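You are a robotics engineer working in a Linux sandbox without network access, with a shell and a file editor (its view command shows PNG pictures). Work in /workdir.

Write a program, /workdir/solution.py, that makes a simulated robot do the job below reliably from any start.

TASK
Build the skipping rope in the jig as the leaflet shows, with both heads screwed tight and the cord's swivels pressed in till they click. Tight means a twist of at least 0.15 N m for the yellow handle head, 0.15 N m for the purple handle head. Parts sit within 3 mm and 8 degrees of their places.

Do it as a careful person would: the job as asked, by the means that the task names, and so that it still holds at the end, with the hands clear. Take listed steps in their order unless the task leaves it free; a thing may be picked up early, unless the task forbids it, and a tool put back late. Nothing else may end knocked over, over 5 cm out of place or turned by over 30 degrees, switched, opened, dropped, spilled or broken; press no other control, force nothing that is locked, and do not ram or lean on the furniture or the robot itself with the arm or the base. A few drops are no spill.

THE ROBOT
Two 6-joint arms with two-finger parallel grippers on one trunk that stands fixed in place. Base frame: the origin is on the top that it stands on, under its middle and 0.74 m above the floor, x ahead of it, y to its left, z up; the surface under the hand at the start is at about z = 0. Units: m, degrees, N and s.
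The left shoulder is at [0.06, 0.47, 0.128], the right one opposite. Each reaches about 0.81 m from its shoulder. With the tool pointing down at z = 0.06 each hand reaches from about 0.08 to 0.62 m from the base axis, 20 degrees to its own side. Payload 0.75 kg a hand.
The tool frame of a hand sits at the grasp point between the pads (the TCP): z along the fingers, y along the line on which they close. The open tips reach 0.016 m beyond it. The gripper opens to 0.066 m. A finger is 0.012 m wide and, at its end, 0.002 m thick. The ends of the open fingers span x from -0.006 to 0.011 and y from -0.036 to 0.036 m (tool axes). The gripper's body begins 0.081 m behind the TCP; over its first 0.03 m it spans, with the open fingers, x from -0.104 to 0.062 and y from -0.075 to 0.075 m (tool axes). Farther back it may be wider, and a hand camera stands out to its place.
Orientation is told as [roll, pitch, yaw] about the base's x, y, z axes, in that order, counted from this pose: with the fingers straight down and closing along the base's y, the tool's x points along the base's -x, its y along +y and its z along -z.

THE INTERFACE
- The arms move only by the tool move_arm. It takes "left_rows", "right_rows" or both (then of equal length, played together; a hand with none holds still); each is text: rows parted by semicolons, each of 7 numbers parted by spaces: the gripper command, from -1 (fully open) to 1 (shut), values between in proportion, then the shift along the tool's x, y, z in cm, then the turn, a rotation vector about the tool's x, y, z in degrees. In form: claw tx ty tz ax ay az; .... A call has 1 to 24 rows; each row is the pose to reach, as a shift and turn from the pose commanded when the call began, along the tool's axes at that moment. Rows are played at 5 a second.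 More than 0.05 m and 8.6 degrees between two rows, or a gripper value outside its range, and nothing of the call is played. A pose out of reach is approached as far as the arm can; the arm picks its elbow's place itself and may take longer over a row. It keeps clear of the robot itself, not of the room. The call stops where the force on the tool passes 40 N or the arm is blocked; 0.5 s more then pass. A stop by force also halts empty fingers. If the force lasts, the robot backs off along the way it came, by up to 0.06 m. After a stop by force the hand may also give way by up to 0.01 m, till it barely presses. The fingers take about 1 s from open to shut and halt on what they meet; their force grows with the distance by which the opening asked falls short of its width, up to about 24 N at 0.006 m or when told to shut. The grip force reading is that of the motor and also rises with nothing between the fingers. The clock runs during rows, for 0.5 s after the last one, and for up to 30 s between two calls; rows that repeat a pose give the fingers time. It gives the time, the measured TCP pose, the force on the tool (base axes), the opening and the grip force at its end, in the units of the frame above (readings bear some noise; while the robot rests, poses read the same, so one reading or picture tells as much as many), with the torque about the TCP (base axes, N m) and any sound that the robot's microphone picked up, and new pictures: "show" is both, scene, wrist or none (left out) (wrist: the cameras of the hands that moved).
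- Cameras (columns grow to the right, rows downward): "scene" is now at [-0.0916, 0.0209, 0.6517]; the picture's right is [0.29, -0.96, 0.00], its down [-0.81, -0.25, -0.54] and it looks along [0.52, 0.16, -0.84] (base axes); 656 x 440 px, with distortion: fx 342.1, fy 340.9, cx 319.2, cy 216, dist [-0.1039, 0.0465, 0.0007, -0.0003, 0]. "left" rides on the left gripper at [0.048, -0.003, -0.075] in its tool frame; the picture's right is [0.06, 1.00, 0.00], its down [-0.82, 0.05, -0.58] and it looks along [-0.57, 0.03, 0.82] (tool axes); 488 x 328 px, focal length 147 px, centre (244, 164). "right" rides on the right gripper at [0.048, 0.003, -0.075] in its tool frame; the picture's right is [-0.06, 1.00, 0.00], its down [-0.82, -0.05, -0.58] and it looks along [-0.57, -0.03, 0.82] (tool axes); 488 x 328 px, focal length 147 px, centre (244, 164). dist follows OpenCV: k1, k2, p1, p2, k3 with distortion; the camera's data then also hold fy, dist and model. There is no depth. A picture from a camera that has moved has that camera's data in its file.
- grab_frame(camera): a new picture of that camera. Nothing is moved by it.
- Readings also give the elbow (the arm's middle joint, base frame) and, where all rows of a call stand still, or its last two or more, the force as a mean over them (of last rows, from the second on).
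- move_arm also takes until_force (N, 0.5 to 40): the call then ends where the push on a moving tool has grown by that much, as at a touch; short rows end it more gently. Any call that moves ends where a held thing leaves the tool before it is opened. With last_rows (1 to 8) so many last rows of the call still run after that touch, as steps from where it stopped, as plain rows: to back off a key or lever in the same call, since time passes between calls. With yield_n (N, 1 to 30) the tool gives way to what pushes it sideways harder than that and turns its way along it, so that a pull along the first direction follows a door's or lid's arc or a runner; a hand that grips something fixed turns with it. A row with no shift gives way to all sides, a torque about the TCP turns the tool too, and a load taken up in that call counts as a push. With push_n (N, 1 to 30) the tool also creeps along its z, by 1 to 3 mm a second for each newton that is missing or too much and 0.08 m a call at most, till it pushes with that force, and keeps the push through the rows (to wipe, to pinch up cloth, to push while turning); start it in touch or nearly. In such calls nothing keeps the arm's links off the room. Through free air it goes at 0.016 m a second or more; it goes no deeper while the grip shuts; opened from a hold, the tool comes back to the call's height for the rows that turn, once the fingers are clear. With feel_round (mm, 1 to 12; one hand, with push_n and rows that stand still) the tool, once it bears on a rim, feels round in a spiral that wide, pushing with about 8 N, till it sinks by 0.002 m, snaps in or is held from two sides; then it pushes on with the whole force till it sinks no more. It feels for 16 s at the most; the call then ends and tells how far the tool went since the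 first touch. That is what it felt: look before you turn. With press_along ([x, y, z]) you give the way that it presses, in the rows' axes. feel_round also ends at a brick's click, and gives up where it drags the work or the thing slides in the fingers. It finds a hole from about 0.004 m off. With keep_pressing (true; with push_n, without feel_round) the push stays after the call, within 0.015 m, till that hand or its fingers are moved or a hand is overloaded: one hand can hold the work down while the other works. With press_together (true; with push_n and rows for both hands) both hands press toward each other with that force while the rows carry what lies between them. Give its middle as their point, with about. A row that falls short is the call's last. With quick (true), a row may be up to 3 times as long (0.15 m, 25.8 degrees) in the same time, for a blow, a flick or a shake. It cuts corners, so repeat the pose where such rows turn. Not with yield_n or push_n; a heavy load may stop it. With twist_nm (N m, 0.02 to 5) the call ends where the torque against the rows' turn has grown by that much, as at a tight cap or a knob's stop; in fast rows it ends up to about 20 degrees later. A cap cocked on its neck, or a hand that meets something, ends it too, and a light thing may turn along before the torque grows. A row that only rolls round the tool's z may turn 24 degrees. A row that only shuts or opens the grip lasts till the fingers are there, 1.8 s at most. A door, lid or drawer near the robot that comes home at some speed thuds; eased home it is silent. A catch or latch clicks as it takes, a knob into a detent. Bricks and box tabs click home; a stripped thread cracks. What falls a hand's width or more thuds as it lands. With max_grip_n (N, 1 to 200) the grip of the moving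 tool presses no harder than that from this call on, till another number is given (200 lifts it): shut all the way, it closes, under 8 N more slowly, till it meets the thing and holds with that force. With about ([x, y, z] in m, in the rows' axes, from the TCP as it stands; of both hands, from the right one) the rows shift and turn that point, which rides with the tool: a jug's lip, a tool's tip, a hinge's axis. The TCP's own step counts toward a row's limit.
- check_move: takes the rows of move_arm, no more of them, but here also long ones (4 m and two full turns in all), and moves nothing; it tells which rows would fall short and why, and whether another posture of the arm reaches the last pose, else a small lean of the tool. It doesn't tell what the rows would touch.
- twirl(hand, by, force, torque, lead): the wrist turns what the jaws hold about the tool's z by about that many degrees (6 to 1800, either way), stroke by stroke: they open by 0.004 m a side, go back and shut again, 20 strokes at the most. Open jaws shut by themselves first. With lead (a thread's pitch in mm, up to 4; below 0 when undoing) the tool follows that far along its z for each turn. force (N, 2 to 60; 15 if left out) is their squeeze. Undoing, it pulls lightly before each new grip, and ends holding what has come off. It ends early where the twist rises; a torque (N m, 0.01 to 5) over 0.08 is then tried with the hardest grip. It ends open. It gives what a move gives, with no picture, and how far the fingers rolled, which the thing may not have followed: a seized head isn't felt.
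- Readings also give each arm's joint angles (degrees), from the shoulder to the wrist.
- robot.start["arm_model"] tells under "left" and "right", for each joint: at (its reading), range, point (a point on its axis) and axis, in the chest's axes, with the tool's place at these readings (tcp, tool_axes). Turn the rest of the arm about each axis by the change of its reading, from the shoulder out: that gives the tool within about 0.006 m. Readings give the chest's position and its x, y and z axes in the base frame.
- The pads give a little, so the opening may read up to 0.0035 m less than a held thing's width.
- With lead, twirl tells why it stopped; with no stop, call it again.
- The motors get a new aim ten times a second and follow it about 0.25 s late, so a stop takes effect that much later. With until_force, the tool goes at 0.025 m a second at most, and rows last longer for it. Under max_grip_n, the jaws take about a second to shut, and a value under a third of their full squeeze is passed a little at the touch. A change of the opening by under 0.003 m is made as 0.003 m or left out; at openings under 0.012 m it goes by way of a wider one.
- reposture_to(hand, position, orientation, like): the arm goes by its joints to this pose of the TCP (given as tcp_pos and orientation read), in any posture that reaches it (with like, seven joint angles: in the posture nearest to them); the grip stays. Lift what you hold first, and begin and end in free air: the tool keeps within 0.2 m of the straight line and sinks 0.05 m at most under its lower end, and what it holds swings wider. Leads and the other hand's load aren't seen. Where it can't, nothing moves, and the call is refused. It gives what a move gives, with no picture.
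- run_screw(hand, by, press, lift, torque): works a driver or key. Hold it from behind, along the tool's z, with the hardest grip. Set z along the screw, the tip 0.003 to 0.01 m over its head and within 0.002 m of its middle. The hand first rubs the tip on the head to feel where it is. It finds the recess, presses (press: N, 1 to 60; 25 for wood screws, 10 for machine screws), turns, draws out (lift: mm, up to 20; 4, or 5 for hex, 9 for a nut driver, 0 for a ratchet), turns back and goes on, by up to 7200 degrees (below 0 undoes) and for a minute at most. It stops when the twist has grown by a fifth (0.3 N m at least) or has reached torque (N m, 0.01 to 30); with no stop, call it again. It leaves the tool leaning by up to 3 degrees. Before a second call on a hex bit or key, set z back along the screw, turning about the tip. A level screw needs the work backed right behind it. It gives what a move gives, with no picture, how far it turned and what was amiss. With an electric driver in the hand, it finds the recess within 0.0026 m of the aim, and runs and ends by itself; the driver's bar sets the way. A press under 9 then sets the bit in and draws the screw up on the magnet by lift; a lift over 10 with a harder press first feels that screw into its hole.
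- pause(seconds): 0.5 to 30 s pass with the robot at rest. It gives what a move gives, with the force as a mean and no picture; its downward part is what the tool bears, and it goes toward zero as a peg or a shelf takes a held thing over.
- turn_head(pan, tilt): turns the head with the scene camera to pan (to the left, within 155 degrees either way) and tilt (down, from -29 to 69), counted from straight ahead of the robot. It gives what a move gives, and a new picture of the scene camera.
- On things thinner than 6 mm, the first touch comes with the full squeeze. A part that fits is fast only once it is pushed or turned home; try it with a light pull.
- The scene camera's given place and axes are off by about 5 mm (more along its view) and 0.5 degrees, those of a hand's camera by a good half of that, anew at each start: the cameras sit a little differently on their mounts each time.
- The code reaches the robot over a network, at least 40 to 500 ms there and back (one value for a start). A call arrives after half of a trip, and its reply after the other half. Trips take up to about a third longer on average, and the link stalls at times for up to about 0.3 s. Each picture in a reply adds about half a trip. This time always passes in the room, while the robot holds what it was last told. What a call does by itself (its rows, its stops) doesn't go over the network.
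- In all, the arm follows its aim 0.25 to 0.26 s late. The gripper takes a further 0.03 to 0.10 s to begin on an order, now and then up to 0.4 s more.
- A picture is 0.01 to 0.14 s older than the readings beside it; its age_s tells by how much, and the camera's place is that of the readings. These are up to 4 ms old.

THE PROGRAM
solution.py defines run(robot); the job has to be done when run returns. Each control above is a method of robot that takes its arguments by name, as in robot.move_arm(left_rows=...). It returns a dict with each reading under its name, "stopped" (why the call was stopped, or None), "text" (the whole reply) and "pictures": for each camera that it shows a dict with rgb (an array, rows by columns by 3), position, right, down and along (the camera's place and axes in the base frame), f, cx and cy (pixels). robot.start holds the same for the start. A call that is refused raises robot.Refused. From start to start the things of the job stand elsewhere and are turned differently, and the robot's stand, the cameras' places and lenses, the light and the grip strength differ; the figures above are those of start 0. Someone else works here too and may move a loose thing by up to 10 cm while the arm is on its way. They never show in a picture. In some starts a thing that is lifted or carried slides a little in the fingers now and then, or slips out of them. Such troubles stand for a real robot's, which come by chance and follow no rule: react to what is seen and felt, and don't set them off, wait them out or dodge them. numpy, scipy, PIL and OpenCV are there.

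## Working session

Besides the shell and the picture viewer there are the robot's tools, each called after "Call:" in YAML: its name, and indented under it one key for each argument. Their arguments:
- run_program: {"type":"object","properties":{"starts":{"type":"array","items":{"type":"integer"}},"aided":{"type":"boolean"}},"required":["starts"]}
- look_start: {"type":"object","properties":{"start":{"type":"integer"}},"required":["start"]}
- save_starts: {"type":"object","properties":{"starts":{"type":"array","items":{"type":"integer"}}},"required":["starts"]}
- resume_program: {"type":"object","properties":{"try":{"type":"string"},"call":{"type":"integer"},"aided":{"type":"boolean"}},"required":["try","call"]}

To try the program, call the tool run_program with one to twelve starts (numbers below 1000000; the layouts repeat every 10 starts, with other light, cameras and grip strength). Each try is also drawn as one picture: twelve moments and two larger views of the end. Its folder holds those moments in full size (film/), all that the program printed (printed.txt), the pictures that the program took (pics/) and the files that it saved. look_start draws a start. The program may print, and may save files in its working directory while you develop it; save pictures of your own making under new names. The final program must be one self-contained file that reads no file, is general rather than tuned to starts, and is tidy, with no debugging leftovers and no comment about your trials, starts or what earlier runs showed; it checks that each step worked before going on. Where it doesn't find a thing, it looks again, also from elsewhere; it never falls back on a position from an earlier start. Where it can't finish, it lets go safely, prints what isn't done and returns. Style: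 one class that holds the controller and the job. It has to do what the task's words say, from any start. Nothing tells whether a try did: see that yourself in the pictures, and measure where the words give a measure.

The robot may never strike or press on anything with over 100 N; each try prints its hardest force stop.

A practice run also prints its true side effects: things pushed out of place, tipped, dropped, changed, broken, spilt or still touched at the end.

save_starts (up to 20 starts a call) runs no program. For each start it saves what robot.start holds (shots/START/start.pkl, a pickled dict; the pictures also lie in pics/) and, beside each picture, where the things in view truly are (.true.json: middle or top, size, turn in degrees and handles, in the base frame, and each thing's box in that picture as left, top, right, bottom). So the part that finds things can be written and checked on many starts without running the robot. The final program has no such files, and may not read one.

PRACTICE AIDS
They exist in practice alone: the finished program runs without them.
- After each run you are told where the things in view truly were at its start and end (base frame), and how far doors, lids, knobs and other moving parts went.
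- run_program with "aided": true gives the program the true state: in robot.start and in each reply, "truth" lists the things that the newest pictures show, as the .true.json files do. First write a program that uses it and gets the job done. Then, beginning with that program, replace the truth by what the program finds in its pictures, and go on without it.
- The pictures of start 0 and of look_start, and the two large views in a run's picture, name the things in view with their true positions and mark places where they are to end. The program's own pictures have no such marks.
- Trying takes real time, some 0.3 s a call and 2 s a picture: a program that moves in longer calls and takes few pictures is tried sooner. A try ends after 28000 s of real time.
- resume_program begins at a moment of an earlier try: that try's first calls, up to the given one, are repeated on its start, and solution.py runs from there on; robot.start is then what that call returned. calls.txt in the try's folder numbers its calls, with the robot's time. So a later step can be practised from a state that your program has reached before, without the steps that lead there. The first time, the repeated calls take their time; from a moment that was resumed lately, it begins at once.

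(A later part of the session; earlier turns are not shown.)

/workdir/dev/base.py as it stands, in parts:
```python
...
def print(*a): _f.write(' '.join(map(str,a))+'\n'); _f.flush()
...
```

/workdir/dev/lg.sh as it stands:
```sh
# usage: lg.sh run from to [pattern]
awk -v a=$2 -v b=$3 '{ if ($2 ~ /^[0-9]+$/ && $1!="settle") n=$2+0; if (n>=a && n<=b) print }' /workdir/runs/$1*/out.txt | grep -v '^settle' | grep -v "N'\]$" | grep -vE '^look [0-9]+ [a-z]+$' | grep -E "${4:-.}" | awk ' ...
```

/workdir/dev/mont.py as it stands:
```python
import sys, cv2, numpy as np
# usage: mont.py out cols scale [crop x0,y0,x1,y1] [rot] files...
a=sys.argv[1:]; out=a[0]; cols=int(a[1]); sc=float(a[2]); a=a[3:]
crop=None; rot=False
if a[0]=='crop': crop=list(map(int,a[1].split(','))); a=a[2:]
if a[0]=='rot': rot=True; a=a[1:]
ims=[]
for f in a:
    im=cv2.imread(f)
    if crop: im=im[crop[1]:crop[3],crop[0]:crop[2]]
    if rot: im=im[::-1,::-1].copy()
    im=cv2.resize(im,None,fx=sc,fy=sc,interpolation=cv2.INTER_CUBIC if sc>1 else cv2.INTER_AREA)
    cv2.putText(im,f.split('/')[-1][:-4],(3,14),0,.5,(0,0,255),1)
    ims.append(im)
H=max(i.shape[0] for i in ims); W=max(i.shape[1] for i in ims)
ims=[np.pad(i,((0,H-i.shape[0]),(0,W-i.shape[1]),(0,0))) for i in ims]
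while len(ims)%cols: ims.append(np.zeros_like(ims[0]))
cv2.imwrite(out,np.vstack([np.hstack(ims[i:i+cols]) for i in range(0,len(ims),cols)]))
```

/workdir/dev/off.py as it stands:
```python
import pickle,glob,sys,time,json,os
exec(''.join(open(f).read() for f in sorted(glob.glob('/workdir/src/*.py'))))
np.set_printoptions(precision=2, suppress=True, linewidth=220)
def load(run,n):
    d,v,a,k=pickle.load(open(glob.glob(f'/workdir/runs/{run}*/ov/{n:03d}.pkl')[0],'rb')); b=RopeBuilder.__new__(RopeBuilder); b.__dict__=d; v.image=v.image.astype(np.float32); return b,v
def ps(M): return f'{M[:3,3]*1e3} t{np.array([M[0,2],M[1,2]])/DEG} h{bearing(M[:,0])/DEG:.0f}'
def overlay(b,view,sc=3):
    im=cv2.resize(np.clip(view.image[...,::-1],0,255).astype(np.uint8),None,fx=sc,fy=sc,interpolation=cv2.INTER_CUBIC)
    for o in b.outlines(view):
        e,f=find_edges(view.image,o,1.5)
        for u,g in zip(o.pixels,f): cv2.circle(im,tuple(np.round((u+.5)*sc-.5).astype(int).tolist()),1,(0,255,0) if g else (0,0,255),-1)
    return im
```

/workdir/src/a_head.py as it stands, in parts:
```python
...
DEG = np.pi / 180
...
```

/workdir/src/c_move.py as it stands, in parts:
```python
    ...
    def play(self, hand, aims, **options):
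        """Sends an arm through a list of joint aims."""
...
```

```bash
cd /workdir && export OMP_NUM_THREADS=1; sh dev/lg.sh 023_start52 492 575 'grasp|true|SETB|put|DROP|miss|FLIP' | head -32; cat > /tmp/t.py <<'E'
exec(open('/workdir/dev/off.py').read())
for run,a,z in (('023_start51',178,184),('023_start52',565,572)):
    f=open(f'runs/{run}/play.pkl','rb')
    while 1:
        try: r=pickle.load(f)
        except EOFError: break
        if a<=r[0]<=z: print(r[0],r[1],r[2],len(r[5]),'aim0',(r[3]/DEG).round(),'first',(r[5][0]/DEG).round(),'last',(r[5][-1]/DEG).round(),'q',(r[6]/DEG).round())
E
python3 /tmp/t.py
```

```text
DROP 520 yellow swivel [316. -23.4 163.5] t[ 16.5 -11. ] h148
SETBACK 521 the yellow swivel has slipped out of the fingers ['press_swivel', 'travel', 'route', 'follow', 'play', 'set_jaws', 'play', 'play
missing ['yellow swivel'] finds [('yellow swivel', [273.0, -70.0], 0)] 1
grasp 526 yellow swivel mid [271.8 -68.9 15. ] axis [ 0. 0. 10.] left w30 lean-0 head-70 2s
true [0.273, -0.076, 0.011] yaw -149.0 tilt 109
missing ['yellow swivel'] finds [('yellow swivel', [272.0, -70.0], 0)] 1
grasp 532 yellow swivel mid [271.6 -70. 15. ] axis [ 0. 0. 10.] left w30 lean-0 head-70 2s
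true [0.273, -0.076, 0.011] yaw -149.0 tilt 109
SETBACK 541 the left hand cannot reach [ 0.3 -0.1 0.1] ['press_swivel', 'fetch', 'grasp', 'back_off', 'glide', 'route']
missing ['yellow swivel'] finds [('yellow swivel', [269.0, -75.0], 0)] 1
grasp 545 yellow swivel mid [268.5 -74.8 15. ] axis [ 0. 0. 10.] left w30 lean-12 head40 2s
true [0.269, -0.082, 0.009] yaw -161.0 tilt 90
missing ['yellow swivel'] finds [('yellow swivel', [260.0, -60.0], 90)] 1
missing ['yellow swivel'] finds [('yellow swivel', [275.0, -97.0], 90)] 1
grasp 553 yellow swivel mid [270.8 -81.5 8.1] axis [-3.5 9.3 -0.9] left w30 lean-35 head-250 0s
true [0.269, -0.082, 0.009] yaw -161.0 tilt 90
missing ['yellow swivel'] finds [('yellow swivel', [261.0, -63.0], 90)] 1
grasp 560 yellow swivel mid [268.3 -76.6 6.3] axis [ 4.3 -9. -0.9] left w44 lean-20 head-240 1s
true [0.269, -0.082, 0.009] yaw -161.0 tilt 90
missing ['yellow swivel'] finds [('yellow swivel', [260.0, -62.0], 90)] 1
grasp 570 yellow swivel mid [267.8 -75.4 7.1] axis [ 4.5 -8.9 -0.7] left w44 lean-20 head-240 1s
true [0.269, -0.082, 0.009] yaw -161.0 tilt 90
SETBACK 570 row 1 steps farther than a row can; nothing moved ['press_swivel', 'fetch', 'grasp', 'glide', 'route', 'follow', 'play', 'play',
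SETBACK 570 row 1 steps farther than a row can; nothing moved ['press_swivel', 'park', 'travel', 'route', 'follow', 'play', 'play', 'play', 
SETBACK 571 row 1 steps farther than a row can; nothing moved ['press_swivel', 'park', 'travel', 'route', 'follow', 'play', 'play', 'play', 
SETBACK 572 row 1 steps farther than a row can; nothing moved ['press_swivel', 'park', 'travel', 'route', 'follow', 'play', 'play', 'play', 
SETBACK 573 row 1 steps farther than a row can; nothing moved ['press_swivel', 'park', 'travel', 'route', 'follow', 'play', 'play', 'play', 
SETBACK 574 row 1 steps farther than a row can; nothing moved ['press_swivel', 'park', 'travel', 'route', 'follow', 'play', 'play', 'play', 
179 left play 5 aim0 [ 79.  20.  93. -10.  32.  17.] first [ 79.  19.  93. -10.  33.  17.] last [79. 18. 91. -9. 37. 16.] q [ 79.  19.  91. -10.  36.  17.]
180 left play 2 aim0 [ 79.  18.  91. -10.  36.  16.] first [ 79.  18.  90. -10.  38.  16.] last [79. 18. 89. -9. 39. 16.] q [ 79.  18.  90. -10.  39.  16.]
181 left play 8 aim0 [79. 18. 89. -9. 39. 16.] first [ 79.  17.  89. -10.  39.  17.] last [ 79.  13.  97. -29.  48.  58.] q [ 79.  14.  96. -28.  47.  57.]
182 left play 5 aim0 [ 79.  13.  97. -29.  48.  58.] first [ 79.  14.  96. -28.  47.  57.] last [ 79.  14.  96. -28.  47.  57.] q [ 80.  13.  96. -28.  47.  57.]
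184 left play 11 aim0 [ 79.  14.  96. -28.  47.  57.] first [ 79.  13.  96. -28.  48.  58.] last [ 75.  13.  95. -33.  68.  94.] q [ 75.  13.  95. -33.  68.  94.]
565 left play 22 aim0 [ 71.  64.  15.  -5. 108.  10.] first [ 71.  69.   6.  -5. 113.   9.] last [ 79.  80. -15. -30. 117. -81.] q [ 79.  54.  38. -26.  94. -68.]
566 left play 22 aim0 [ 79.  64.  17. -28. 103. -74.] first [ 79.  80. -15. -30. 117. -82.] last [  72.   96.  -51.   -7.  115. -169.] q [  72.   31.   79.   -7.   49. -161.]
571 right play 2 aim0 [ 22. -18. 108.   1.  91.  -2.] first [ 22. -18. 108.   1.  91.  -2.] last [ 22. -18. 108.   1.  91.  -2.] q [ 22. -18. 108.   1.  91.  -3.]
572 right play 2 aim0 [ 22. -18. 108.   1.  91.  -2.] first [ 22. -18. 108.   1.  91.  -3.] last [ 22. -18. 108.   1.  91.  -3.] q [ 22. -18. 108.   1.  91.  -3.]
```

```bash
cd /workdir; ls runs/023_start52/ov | grep -E '^5[3-7].*jpg' | tr '\n' ' '; for s in 57 58; do sh dev/lg.sh 023_start$s 340 620 'grasp|true|SETB|put|DROP|miss|FLIP|dip' | awk '{k=$1 $3 $4 $5 $6; if (!(k in seen) || $1=="dip") print; seen[k]=1}' | cut -c1-125 | head -34; echo; done
```

```text
530.jpg 543.jpg 550.jpg 551.jpg 557.jpg 558.jpg 567.jpg 568.jpg DROP 367 yellow swivel [295.5 -46.1 151.8] t[ 23. -16.8] h146
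SETBACK 368 the yellow swivel has slipped out of the fingers ['press_swivel', 'travel', 'route', 'follow', 'play', 'set_jaws'
missing ['yellow swivel'] finds [] 0
missing ['yellow swivel'] finds [('yellow swivel', [213.0, -91.0], 0)] 1
grasp 377 yellow swivel mid [211.4 -90.1 15. ] axis [ 0. 0. 10.] left w30 lean-0 head-190 2s
true [0.214, -0.09, 0.009] yaw -101.0 tilt 90
grasp 385 yellow swivel mid [215.7 -91.5 15. ] axis [ 0. 0. 10.] left w30 lean-12 head-190 2s
grasp 395 yellow swivel mid [216.7 -89.4 10. ] axis [-9.7 2.2 -1.3] right w44 lean45 head-190 1s
true [0.215, -0.089, 0.009] yaw -104.0 tilt 90
grasp 409 yellow swivel mid [212.1 -89.2 15. ] axis [ 0. 0. 10.] left w30 lean-0 head-190 2s
grasp 415 yellow swivel mid [215.8 -90.8 11. ] axis [-9.8 2.1 -0.4] None 1s
SETBACK 415 there is no way to take hold of the yellow swivel ['press_swivel', 'fetch', 'grasp', '_grasp', 'choose_grasp']
grasp 419 yellow swivel mid [215.6 -91. 9.2] axis [-9.7 2.2 -0.3] None 1s
missing ['yellow swivel', 'purple swivel'] finds [('purple swivel', [146.0, -220.0], 90)] 1
grasp 434 purple swivel mid [ 155.8 -217.8 30.4] axis [9.7 2.3 1. ] right w30 lean-24 head13 0s
missing ['purple swivel'] finds [('purple swivel', [158.0, -217.0], 0)] 1
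SETBACK 519 the purple swivel could not be picked up ['press_swivel', 'fetch']

DROP 359 yellow swivel [341. 26.3 198.9] t[ 22.1 -19. ] h140
SETBACK 360 the yellow swivel has slipped out of the fingers ['press_swivel', 'travel', 'route', 'follow', 'play', 'set_jaws'
missing ['yellow swivel'] finds [('yellow swivel', [389.0, 8.0], 0)] 1
grasp 365 yellow swivel mid [390. 7.7 15. ] axis [ 0. 0. 10.] left w30 lean-0 head-50 2s
true [0.388, 0.002, 0.009] yaw -73.0 tilt 90
grasp 371 yellow swivel mid [392.2 8.1 15. ] axis [ 0. 0. 10.] left w30 lean-0 head-50 2s
grasp 377 yellow swivel mid [392.1 8.3 15. ] axis [ 0. 0. 10.] left w30 lean-0 head-50 2s
grasp 394 yellow swivel mid [394.4 10.5 15. ] axis [ 0. 0. 10.] left w30 lean-0 head-50 2s
true [0.391, 0.005, 0.008] yaw -75.0 tilt 90
grasp 400 yellow swivel mid [394.1 10.8 15. ] axis [ 0. 0. 10.] left w30 lean20 head42 1s
SETBACK 404 the left hand cannot reach [ 0.4 -0. 0.1] ['press_swivel', 'fetch', 'grasp', 'back_off', 'glide', 'route']
grasp 408 yellow swivel mid [392.4 5.6 7.6] axis [ 9.3 3.5 -0.8] left w44 lean-0 head20 1s
true [0.39, 0.005, 0.008] yaw -72.0 tilt 90
grasp 415 yellow swivel mid [393.5 5.3 15. ] axis [ 0. 0. 10.] left w30 lean-0 head-50 2s
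true [0.39, 0.005, 0.008] yaw -71.0 tilt 90
grasp 437 yellow swivel mid [391.9 12.2 7.7] axis [ 3.1 -9.5 -0.3] left w44 lean-0 head-70 1s
grasp 443 yellow swivel mid [394.5 13.2 15. ] axis [ 0. 0. 10.] left w30 lean20 head42 0s
grasp 455 yellow swivel mid [391.7 5.3 6.6] axis [9.5 3.2 0.4] left w44 lean-0 head20 1s
put_down 460 yellow swivel 87
true [0.167, 0.068, 0.009] yaw -171.0 tilt 90
grasp 475 yellow swivel mid [168.2 68.3 6.3] axis [ 1.7 -9.9 0.5] left w30 lean-27 head-81 0s
grasp 480 yellow swivel mid [167.9 69.2 8.2] axis [ 1.6 -9.8 0.6] left w30 lean-27 head-80 0s
dip 10.3 sunk 11.2 in 10 [-1.3 0.1 1.4]
dip 12.0 sunk 1.5 in 9 [ 0.7 -0.3 18.9]
missing ['purple swivel'] finds [('purple swivel', [273.0, -217.0], 90)] 1
grasp 544 purple swivel mid [ 286.6 -213.6 28.2] axis [9.6 2.8 0.8] right w30 lean-25 head16 0s
true [0.288, -0.214, 0.026] yaw -91.0 tilt 0
SETBACK 560 there is no way to take hold of the purple swivel ['press_swivel', 'fetch', 'grasp', '_grasp', 'choose_grasp']
```

```bash
cd /workdir && sh dev/lg.sh 023_start58 534 548 | head; ls runs/023_start58/ov | grep -E '^(36|37|39|54).*jpg' | tr '\n' ' ';  ls runs/023_start57/ov | grep -E '^(38|39|43).*jpg' | tr '\n' ' '
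```

```text
seen 534 yellow swivel 0.92 0.5 [ 0. 0.1 29.4] t[ 0. -0.1] h0
TRUE yellow swivel [0.288, 0.188, 0.178] yaw -96.0 tilt 0 [0.163, 0.193]
TRUE purple swivel [0.288, -0.214, 0.026] yaw -91.0 tilt 0 [0.011, 0.041]
MARK done 534
STEP 534 purple swivel on purple head
look 541 right pswi:0.0
missing ['purple swivel'] finds [('purple swivel', [273.0, -217.0], 90)] 1
grasp 544 purple swivel mid [ 286.6 -213.6 28.2] axis [9.6 2.8 0.8] right w30 lean-25 head16 0s
true [0.288, -0.214, 0.026] yaw -91.0 tilt 0
look 547 right pswi:0.5
363.jpg 368.jpg 369.jpg 374.jpg 375.jpg 392.jpg 397.jpg 398.jpg 541.jpg 542.jpg 547.jpg 548.jpg 382.jpg 383.jpg 392.jpg 431.jpg 432.jpg 437.jpg 438.jpg 
```

```bash
cd /workdir && python3 dev/mont.py v/a.jpg 3 0.8 crop 430,200,1030,650 runs/023_start58/ov/{541,369}.jpg runs/023_start57/ov/{431,383}.jpg runs/023_start52/ov/{530,551}.jpg
```

```text
(no output)
```

View /workdir/v/a.jpg

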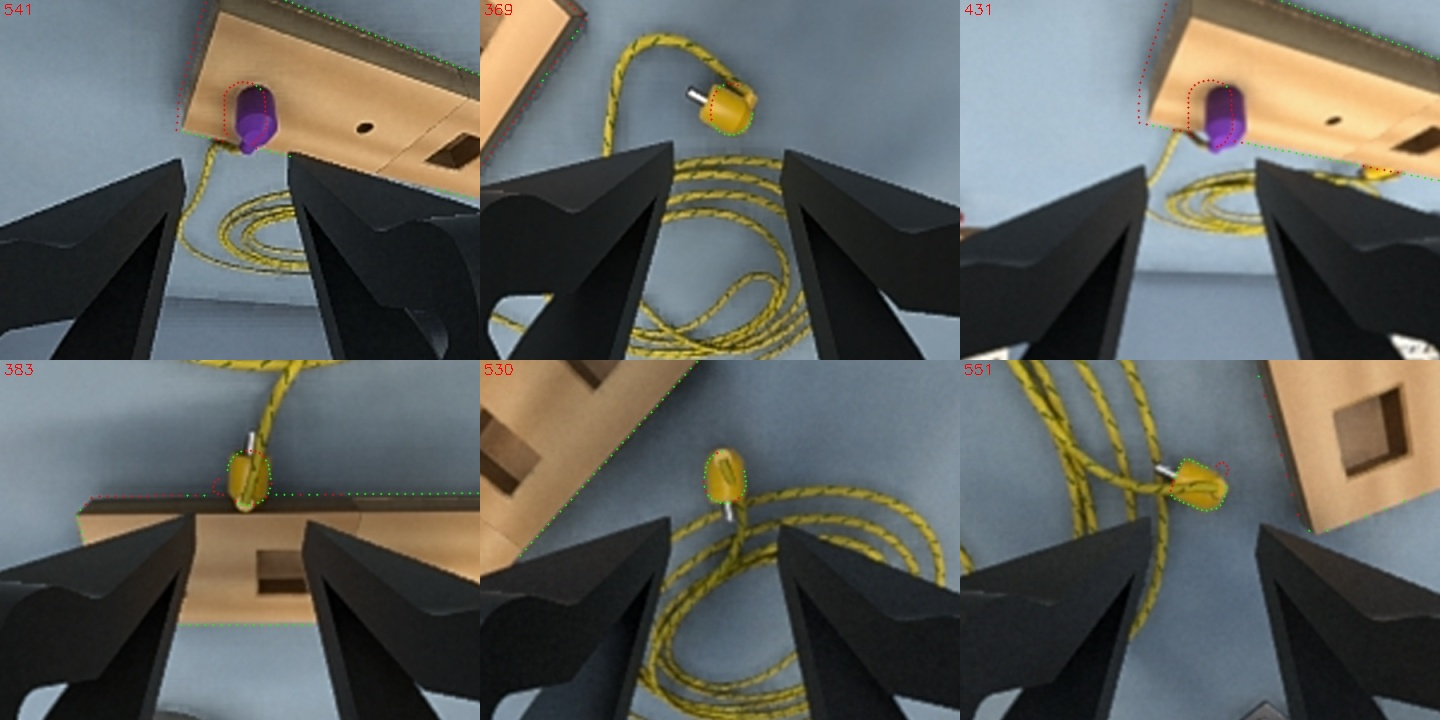

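```bash
cd /workdir && W=120 sh dev/lg.sh 023_start50 321 632 'grasp|SETB|put|DROP|FLIP|dip|hover|TRUE yellow sw|HELD' | awk '$1=="look"{l=$0;next} $1=="hovering"||$1=="put_down"{print l} {k=$1 $3 $4 $5 $6; if (!(k in seen) || $1!="grasp") print; seen[k]=1}' | head -40; echo;  W=120 sh dev/lg.sh 023_start59 405 917 'SETB|put|DROP|FLIP|dip|hover|TRUE yellow sw|HELD|^>' | awk '$1=="look"{l=$0;next} $1=="hovering"||$1=="put_down"{print l} {print}' | head -44
```

```text
DROP 344 yellow swivel [344.1 3.4 172.5] t[ 24.3 -14.8] h150
SETBACK 345 the yellow swivel has slipped out of the fingers ['press_swivel', 'travel', 'route', 'follow', 'play', 'set_
grasp 350 yellow swivel mid [354. -54.1 7.8] axis [-10. 0.9 0.1] left w30 lean-30 head-185 0s
grasp 356 yellow swivel mid [353.6 -53.3 8.9] axis [-9.9 1. 0.4] left w30 lean-28 head-186 0s
look 397 right HELD 0.0 [12.6 0.1 20.9] t[-47.6 -0.8] h-33
hovering yellow swivel [-0.7 1. 7.1] at [341.2 195.5 179.8]
TRUE yellow swivel [0.338, 0.188, 0.191] -101.0 6 [0.175, 0.207]
dip 12.1 sunk 7.9 in 12 [0.1 0.5 4.8]
look 444 right HELD 0.0 [12.4 0.1 21.2] t[-47.3 -0.6] h-31
hovering yellow swivel [-0.4 1. 7.8] at [341.5 195.5 180.6]
TRUE yellow swivel [0.338, 0.189, 0.194] -101.0 8 [0.178, 0.21]
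dip 12.8 sunk 7.4 in 11 [0. 0.2 4.7]
look 476 right HELD 0.0 [12.3 0.1 21.3] t[-47.1 -0.4] h-29
hovering yellow swivel [0.2 0.8 6.2] at [341.7 194.2 179. ]
TRUE yellow swivel [0.337, 0.188, 0.193] -100.0 7 [0.177, 0.21]
dip 11.2 sunk 5.8 in 8 [-0.8 -0.1 7.1]
look 508 right HELD 0.0 [12.2 0. 21.4] t[-47. -0.3] h-29
hovering yellow swivel [-0.2 0.6 5.5] at [341.9 196.2 178.3]
TRUE yellow swivel [0.338, 0.19, 0.194] -101.0 8 [0.178, 0.21]
dip 10.5 sunk 10.7 in 14 [-0.6 1.1 3.7]
dip 12.0 sunk 1.0 in 16 [ 0.6 1.1 34.5]
SETBACK 547 the yellow swivel has not clicked ['press_swivel']
look 582 right HELD 0.0 [12.1 0. 21.5] t[-46.8 -0.2] h-29
hovering yellow swivel [-0.6 0.8 7.6] at [341.2 195.2 180.3]
TRUE yellow swivel [0.339, 0.188, 0.192] -102.0 8 [0.176, 0.208]
dip 12.6 sunk 12.6 in 14 [-1.3 2.5 5.3]
dip 12.0 sunk 0.8 in 15 [ 1.1 -0.9 34.9]
SETBACK 622 the yellow swivel has not clicked ['press_swivel']
TRUE yellow swivel [0.343, 0.188, 0.179] yaw -101.0 tilt 2 [0.164, 0.195]

DROP 422 yellow swivel [327.4 -10.2 168.8] t[ 16. -11.2] h150
SETBACK 423 the yellow swivel has slipped out of the fingers ['press_swivel', 'travel', 'route', 'follow', 'play', 'set_
look 452 left HELD 0.7 [-21.1 2. 11.2] t[57. -5.1] h80
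put_down 453 yellow swivel -88
ends 467 yellow swivel FLIP
look 546 right HELD 0.5 [11.8 0.3 24.7] t[-42.8 -1.2] h-151
hovering yellow swivel [-1.2 0.6 7.4] at [339.2 191.9 179.8]
TRUE yellow swivel [0.337, 0.191, 0.193] 3.0 2 [0.178, 0.209]
dip 12.4 sunk 6.9 in 10 [-1.7 1. 5.6]
look 591 right HELD 0.5 [11.7 0.4 24.9] t[-42.6 -1.5] h-152
hovering yellow swivel [-1.1 0.3 7.2] at [339.4 191.6 179.6]
TRUE yellow swivel [0.338, 0.19, 0.194] 2.0 2 [0.178, 0.209]
dip 12.2 sunk 12.6 in 12 [-1.2 0.6 2.3]
dip 12.0 sunk 1.8 in 18 [ 0.7 0.1 33.4]
SETBACK 625 the yellow swivel has not clicked ['press_swivel']
TRUE yellow swivel [0.347, 0.19, 0.18] yaw 3.0 tilt 2 [0.165, 0.195]
SETBACK 703 the yellow swivel is nowhere to be seen ['press_swivel', 'fetch', 'find']
SETBACK 890 the yellow swivel is nowhere to be seen ['press_swivel', 'fetch', 'find']
> 915 1424.8 move_arm left {} [0.2655, -0.0197, 0.1853] F[-0.8, 1.2, 1.2] M[-0.07, 0.0, -0.05] w0.03 g0.1 ['left hand ou
SETBACK 915 the left hand stopped: out of reach ['press_swivel', 'fetch', 'find', 'lookouts', 'glide', 'route', 'follow'
```

```bash
cd /workdir && ls runs/023_start51/ov | grep -E '^(19|20|21).*jpg' | tr '\n' ' '; ls runs/023_start53/ov | grep -E '^(35|36).*jpg' | tr '\n' ' '; python3 dev/mont.py v/a.jpg 4 1.2 crop 580,120,880,460 runs/023_start51/ov/{195,209,215}.jpg runs/023_start53/ov/357.jpg; W=150 sh dev/lg.sh 023_start55 300 400 'grasp|true|SETB|put|DROP|miss|ends|^>' | head -24; grep -h 'ends.*head' runs/023_start5[45]/out.txt | tr '\n' ';'
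```

```text
196.jpg 209.jpg 215.jpg 216.jpg 352.jpg 358.jpg 367.jpg put_down 300 purple head 89
ends 312 purple head ok [65.9 67.6]
true [0.141, 0.157, 0.015] yaw 15.0 tilt 90
grasp 314 purple head mid [145.9 158.1 14.8] axis [ 2.5 -9.7 -0. ] left w46 lean-40 head-75 0s
true [0.141, 0.157, 0.015] yaw 15.0 tilt 90
missing ['purple head'] finds [('purple head', [150.0, 144.0], 90)] 1
ends 319 purple head ok [97. 87.7]
grasp 321 purple head mid [145.1 161.7 15.4] axis [-2.5 9.5 1.7] left w46 lean20 head-75 0s
true [0.141, 0.157, 0.015] yaw 15.0 tilt 90
ends 325 purple head ok [13.1 41.6]
grasp 327 purple head mid [144.9 161.3 16.2] axis [-2.5 9.6 1.4] left w46 lean21 head-74 0s
true [0.141, 0.157, 0.015] yaw 15.0 tilt 90
> 333 430.8 move_arm left {} [0.1435, 0.157, 0.0234] F[-0.4, 2.9, 5.2] M[0.15, -0.09, 0.04] w0.0453 g0.1 ['stops so far: 1, the hardest at 44 N', 'sto
SETBACK 333 the left hand stopped: stopped in row 3 (left hand): the force on the tool passed its limit at 44 N (the readings are from after the stop)
grasp 336 purple head mid [144.9 161.3 16.2] axis [-2.5 9.6 1.4] left w46 lean21 head-74 0s
true [0.141, 0.157, 0.015] yaw 15.0 tilt 90
ends 341 purple head ok [ 8.9 47.3]
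grasp 343 purple head mid [144.8 161.6 16. ] axis [-2.5 9.6 1.3] left w46 lean22 head-77 0s
true [0.141, 0.157, 0.015] yaw 15.0 tilt 90
> 347 442.7 move_arm left {} [0.1424, 0.1617, 0.0233] F[1.6, -0.4, 1.8] M[-0.08, 0.02, 0.01] w0.0451 g0.1 ['stops so far: 2, the hardest at 44 N', 'st
SETBACK 347 the left hand stopped: stopped in row 7 (left hand): the force on the tool passed its limit at 40 N (the readings are from after the stop)
grasp 350 purple head mid [144.8 161.6 16. ] axis [-2.5 9.6 1.3] left w46 lean22 head-77 0s
true [0.141, 0.157, 0.015] yaw 15.0 tilt 90
ends 355 purple head ok [10.2 40.1]
ends 161 yellow head ok [123.5 118.7];ends 167 yellow head ok [77.1 74.8];ends 179 yellow head ok [141.8 143.6];ends 184 yellow head ok [140.7 140.8];ends 190 yellow head ok [105.8 85.8];ends 210 yellow head ok [165.3 168.4];ends 217 yellow head ok [117.4 122.6];ends 227 yellow head ok [85.4 92.8];ends 239 yellow head ok [219.8 220.6];ends 245 yellow head ok [147.4 133.3];ends 254 yellow head ok [81.8 76.1];ends 355 purple head ok [86.9 89.4];ends 361 purple head ok [51.5 52.1];ends 375 purple head ok [49.7 48. ];ends 386 purple head ok [208.1 148.7];ends 391 purple head ok [117.5 104.5];ends 396 purple head ok [45.8 44.2];ends 408 purple head ok [135.8 116.5];ends 414 purple head ok [73.3 68.9];ends 270 purple head ok [60.9 62.1];ends 279 purple head ok [46.3 45.2];ends 294 purple head ok [69.1 72.1];ends 299 purple head ok [26.1 30.6];ends 312 purple head ok [65.9 67.6];ends 319 purple head ok [97. 87.7];ends 325 purple head ok [13.1 41.6];ends 341 purple head ok [ 8.9 47.3];ends 355 purple head ok [10.2 40.1];ends 363 purple head ok [71.8 74.3];ends 369 purple head ok [72.3 75.3];ends 375 purple head ok [67.7 66.7];ends 387 purple head ok [153.1 154.8];ends 394 purple head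 ok [80.5 73.5];ends 401 purple head ok [42.4 36.6];[ WARN:0@0.010] global loadsave.cpp:275 findDecoder imread_('runs/023_start51/ov/195.jpg'): can't open/read file: check file path/integrity
Traceback (most recent call last):
  File "/workdir/dev/mont.py", line 10, in <module>
    if crop: im=im[crop[1]:crop[3],crop[0]:crop[2]]
                ~~^^^^^^^^^^^^^^^^^^^^^^^^^^^^^^^^^
TypeError: 'NoneType' object is not subscriptable
```

View /workdir/v/a.jpg

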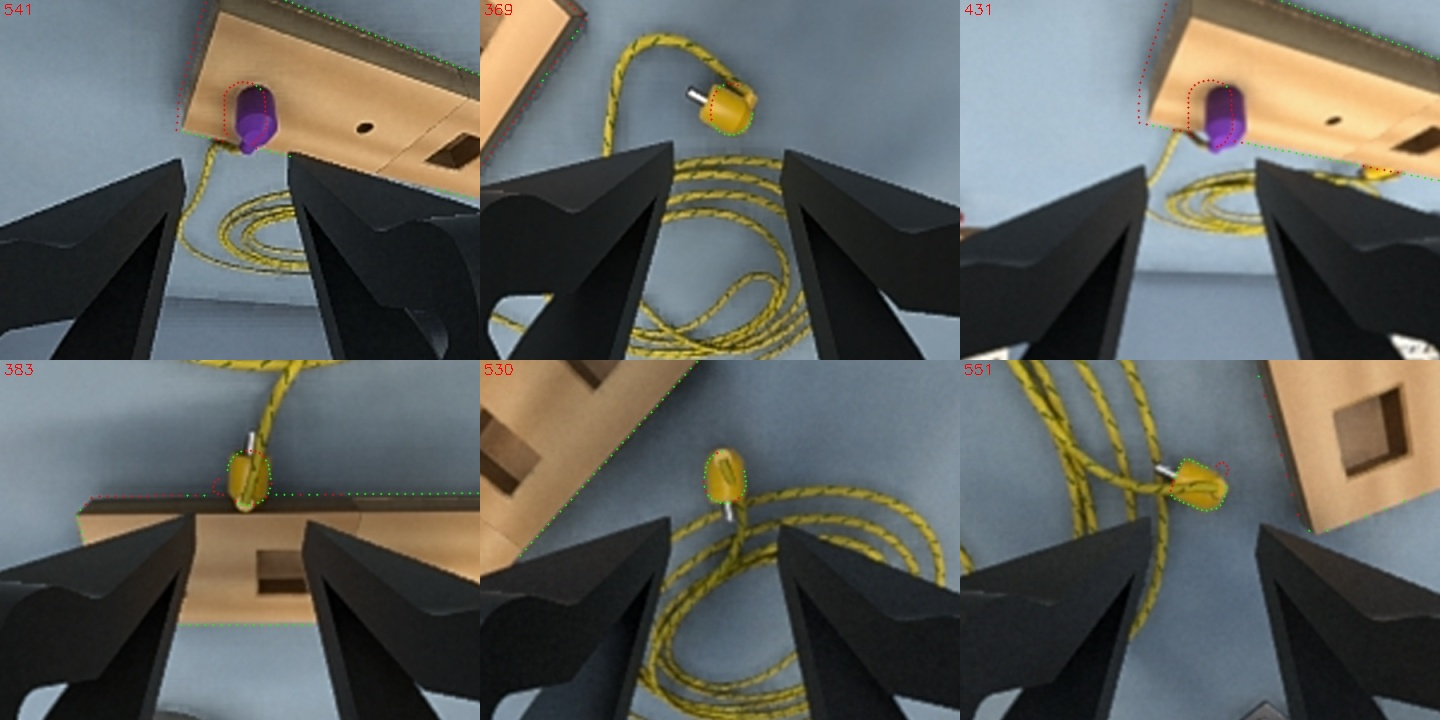

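```bash
cd /workdir && python3 dev/mont.py v/b.jpg 6 0.85 crop 580,130,880,480 runs/023_start51/ov/{196,209,215}.jpg runs/023_start53/ov/{358,367}.jpg runs/023_start55/ov/{319,325,341}.jpg runs/023_start54/ov/{190,386,391,408}.jpg; sed -n '329,333p;344,347p' runs/023_start55/rc.txt | cut -c1-330
```

```text
466 606.6 move_arm left {} [0.3383, 0.0943, 0.1673] F[-2.7, 1.1, -1.3] M[-0.2, -0.07, 0.35] w0.0297 g33.1 ['stops so far: 2, the hardest at 44 N']
467 607.5 move_arm left {'max_grip_n': 200} [0.3376, 0.0944, 0.1673] F[-1.1, 1.8, -0.7] M[-0.02, -0.06, 0.02] w0.0458 g0.1 ['stops so far: 2, the hardest at 44 N']
468 608.9 move_arm left {} [0.337, 0.096, 0.2226] F[-1.1, 2.9, -1.8] M[-0.07, -0.06, -0.01] w0.0458 g0.1 ['stops so far: 2, the hardest at 44 N']
470 613.0 move_arm left {} [0.2763, 0.3447, 0.2316] F[1.7, -1.1, -0.5] M[-0.04, -0.06, 0.03] w0.0458 g0.1 ['stops so far: 2, the hardest at 44 N']
471 616.6 move_arm left {} [0.2212, 0.5916, 0.2335] F[-0.7, -0.7, -1.3] M[-0.07, 0.05, 0.0] w0.0458 g0.1 ['stops so far: 2, the hardest at 44 N']
```

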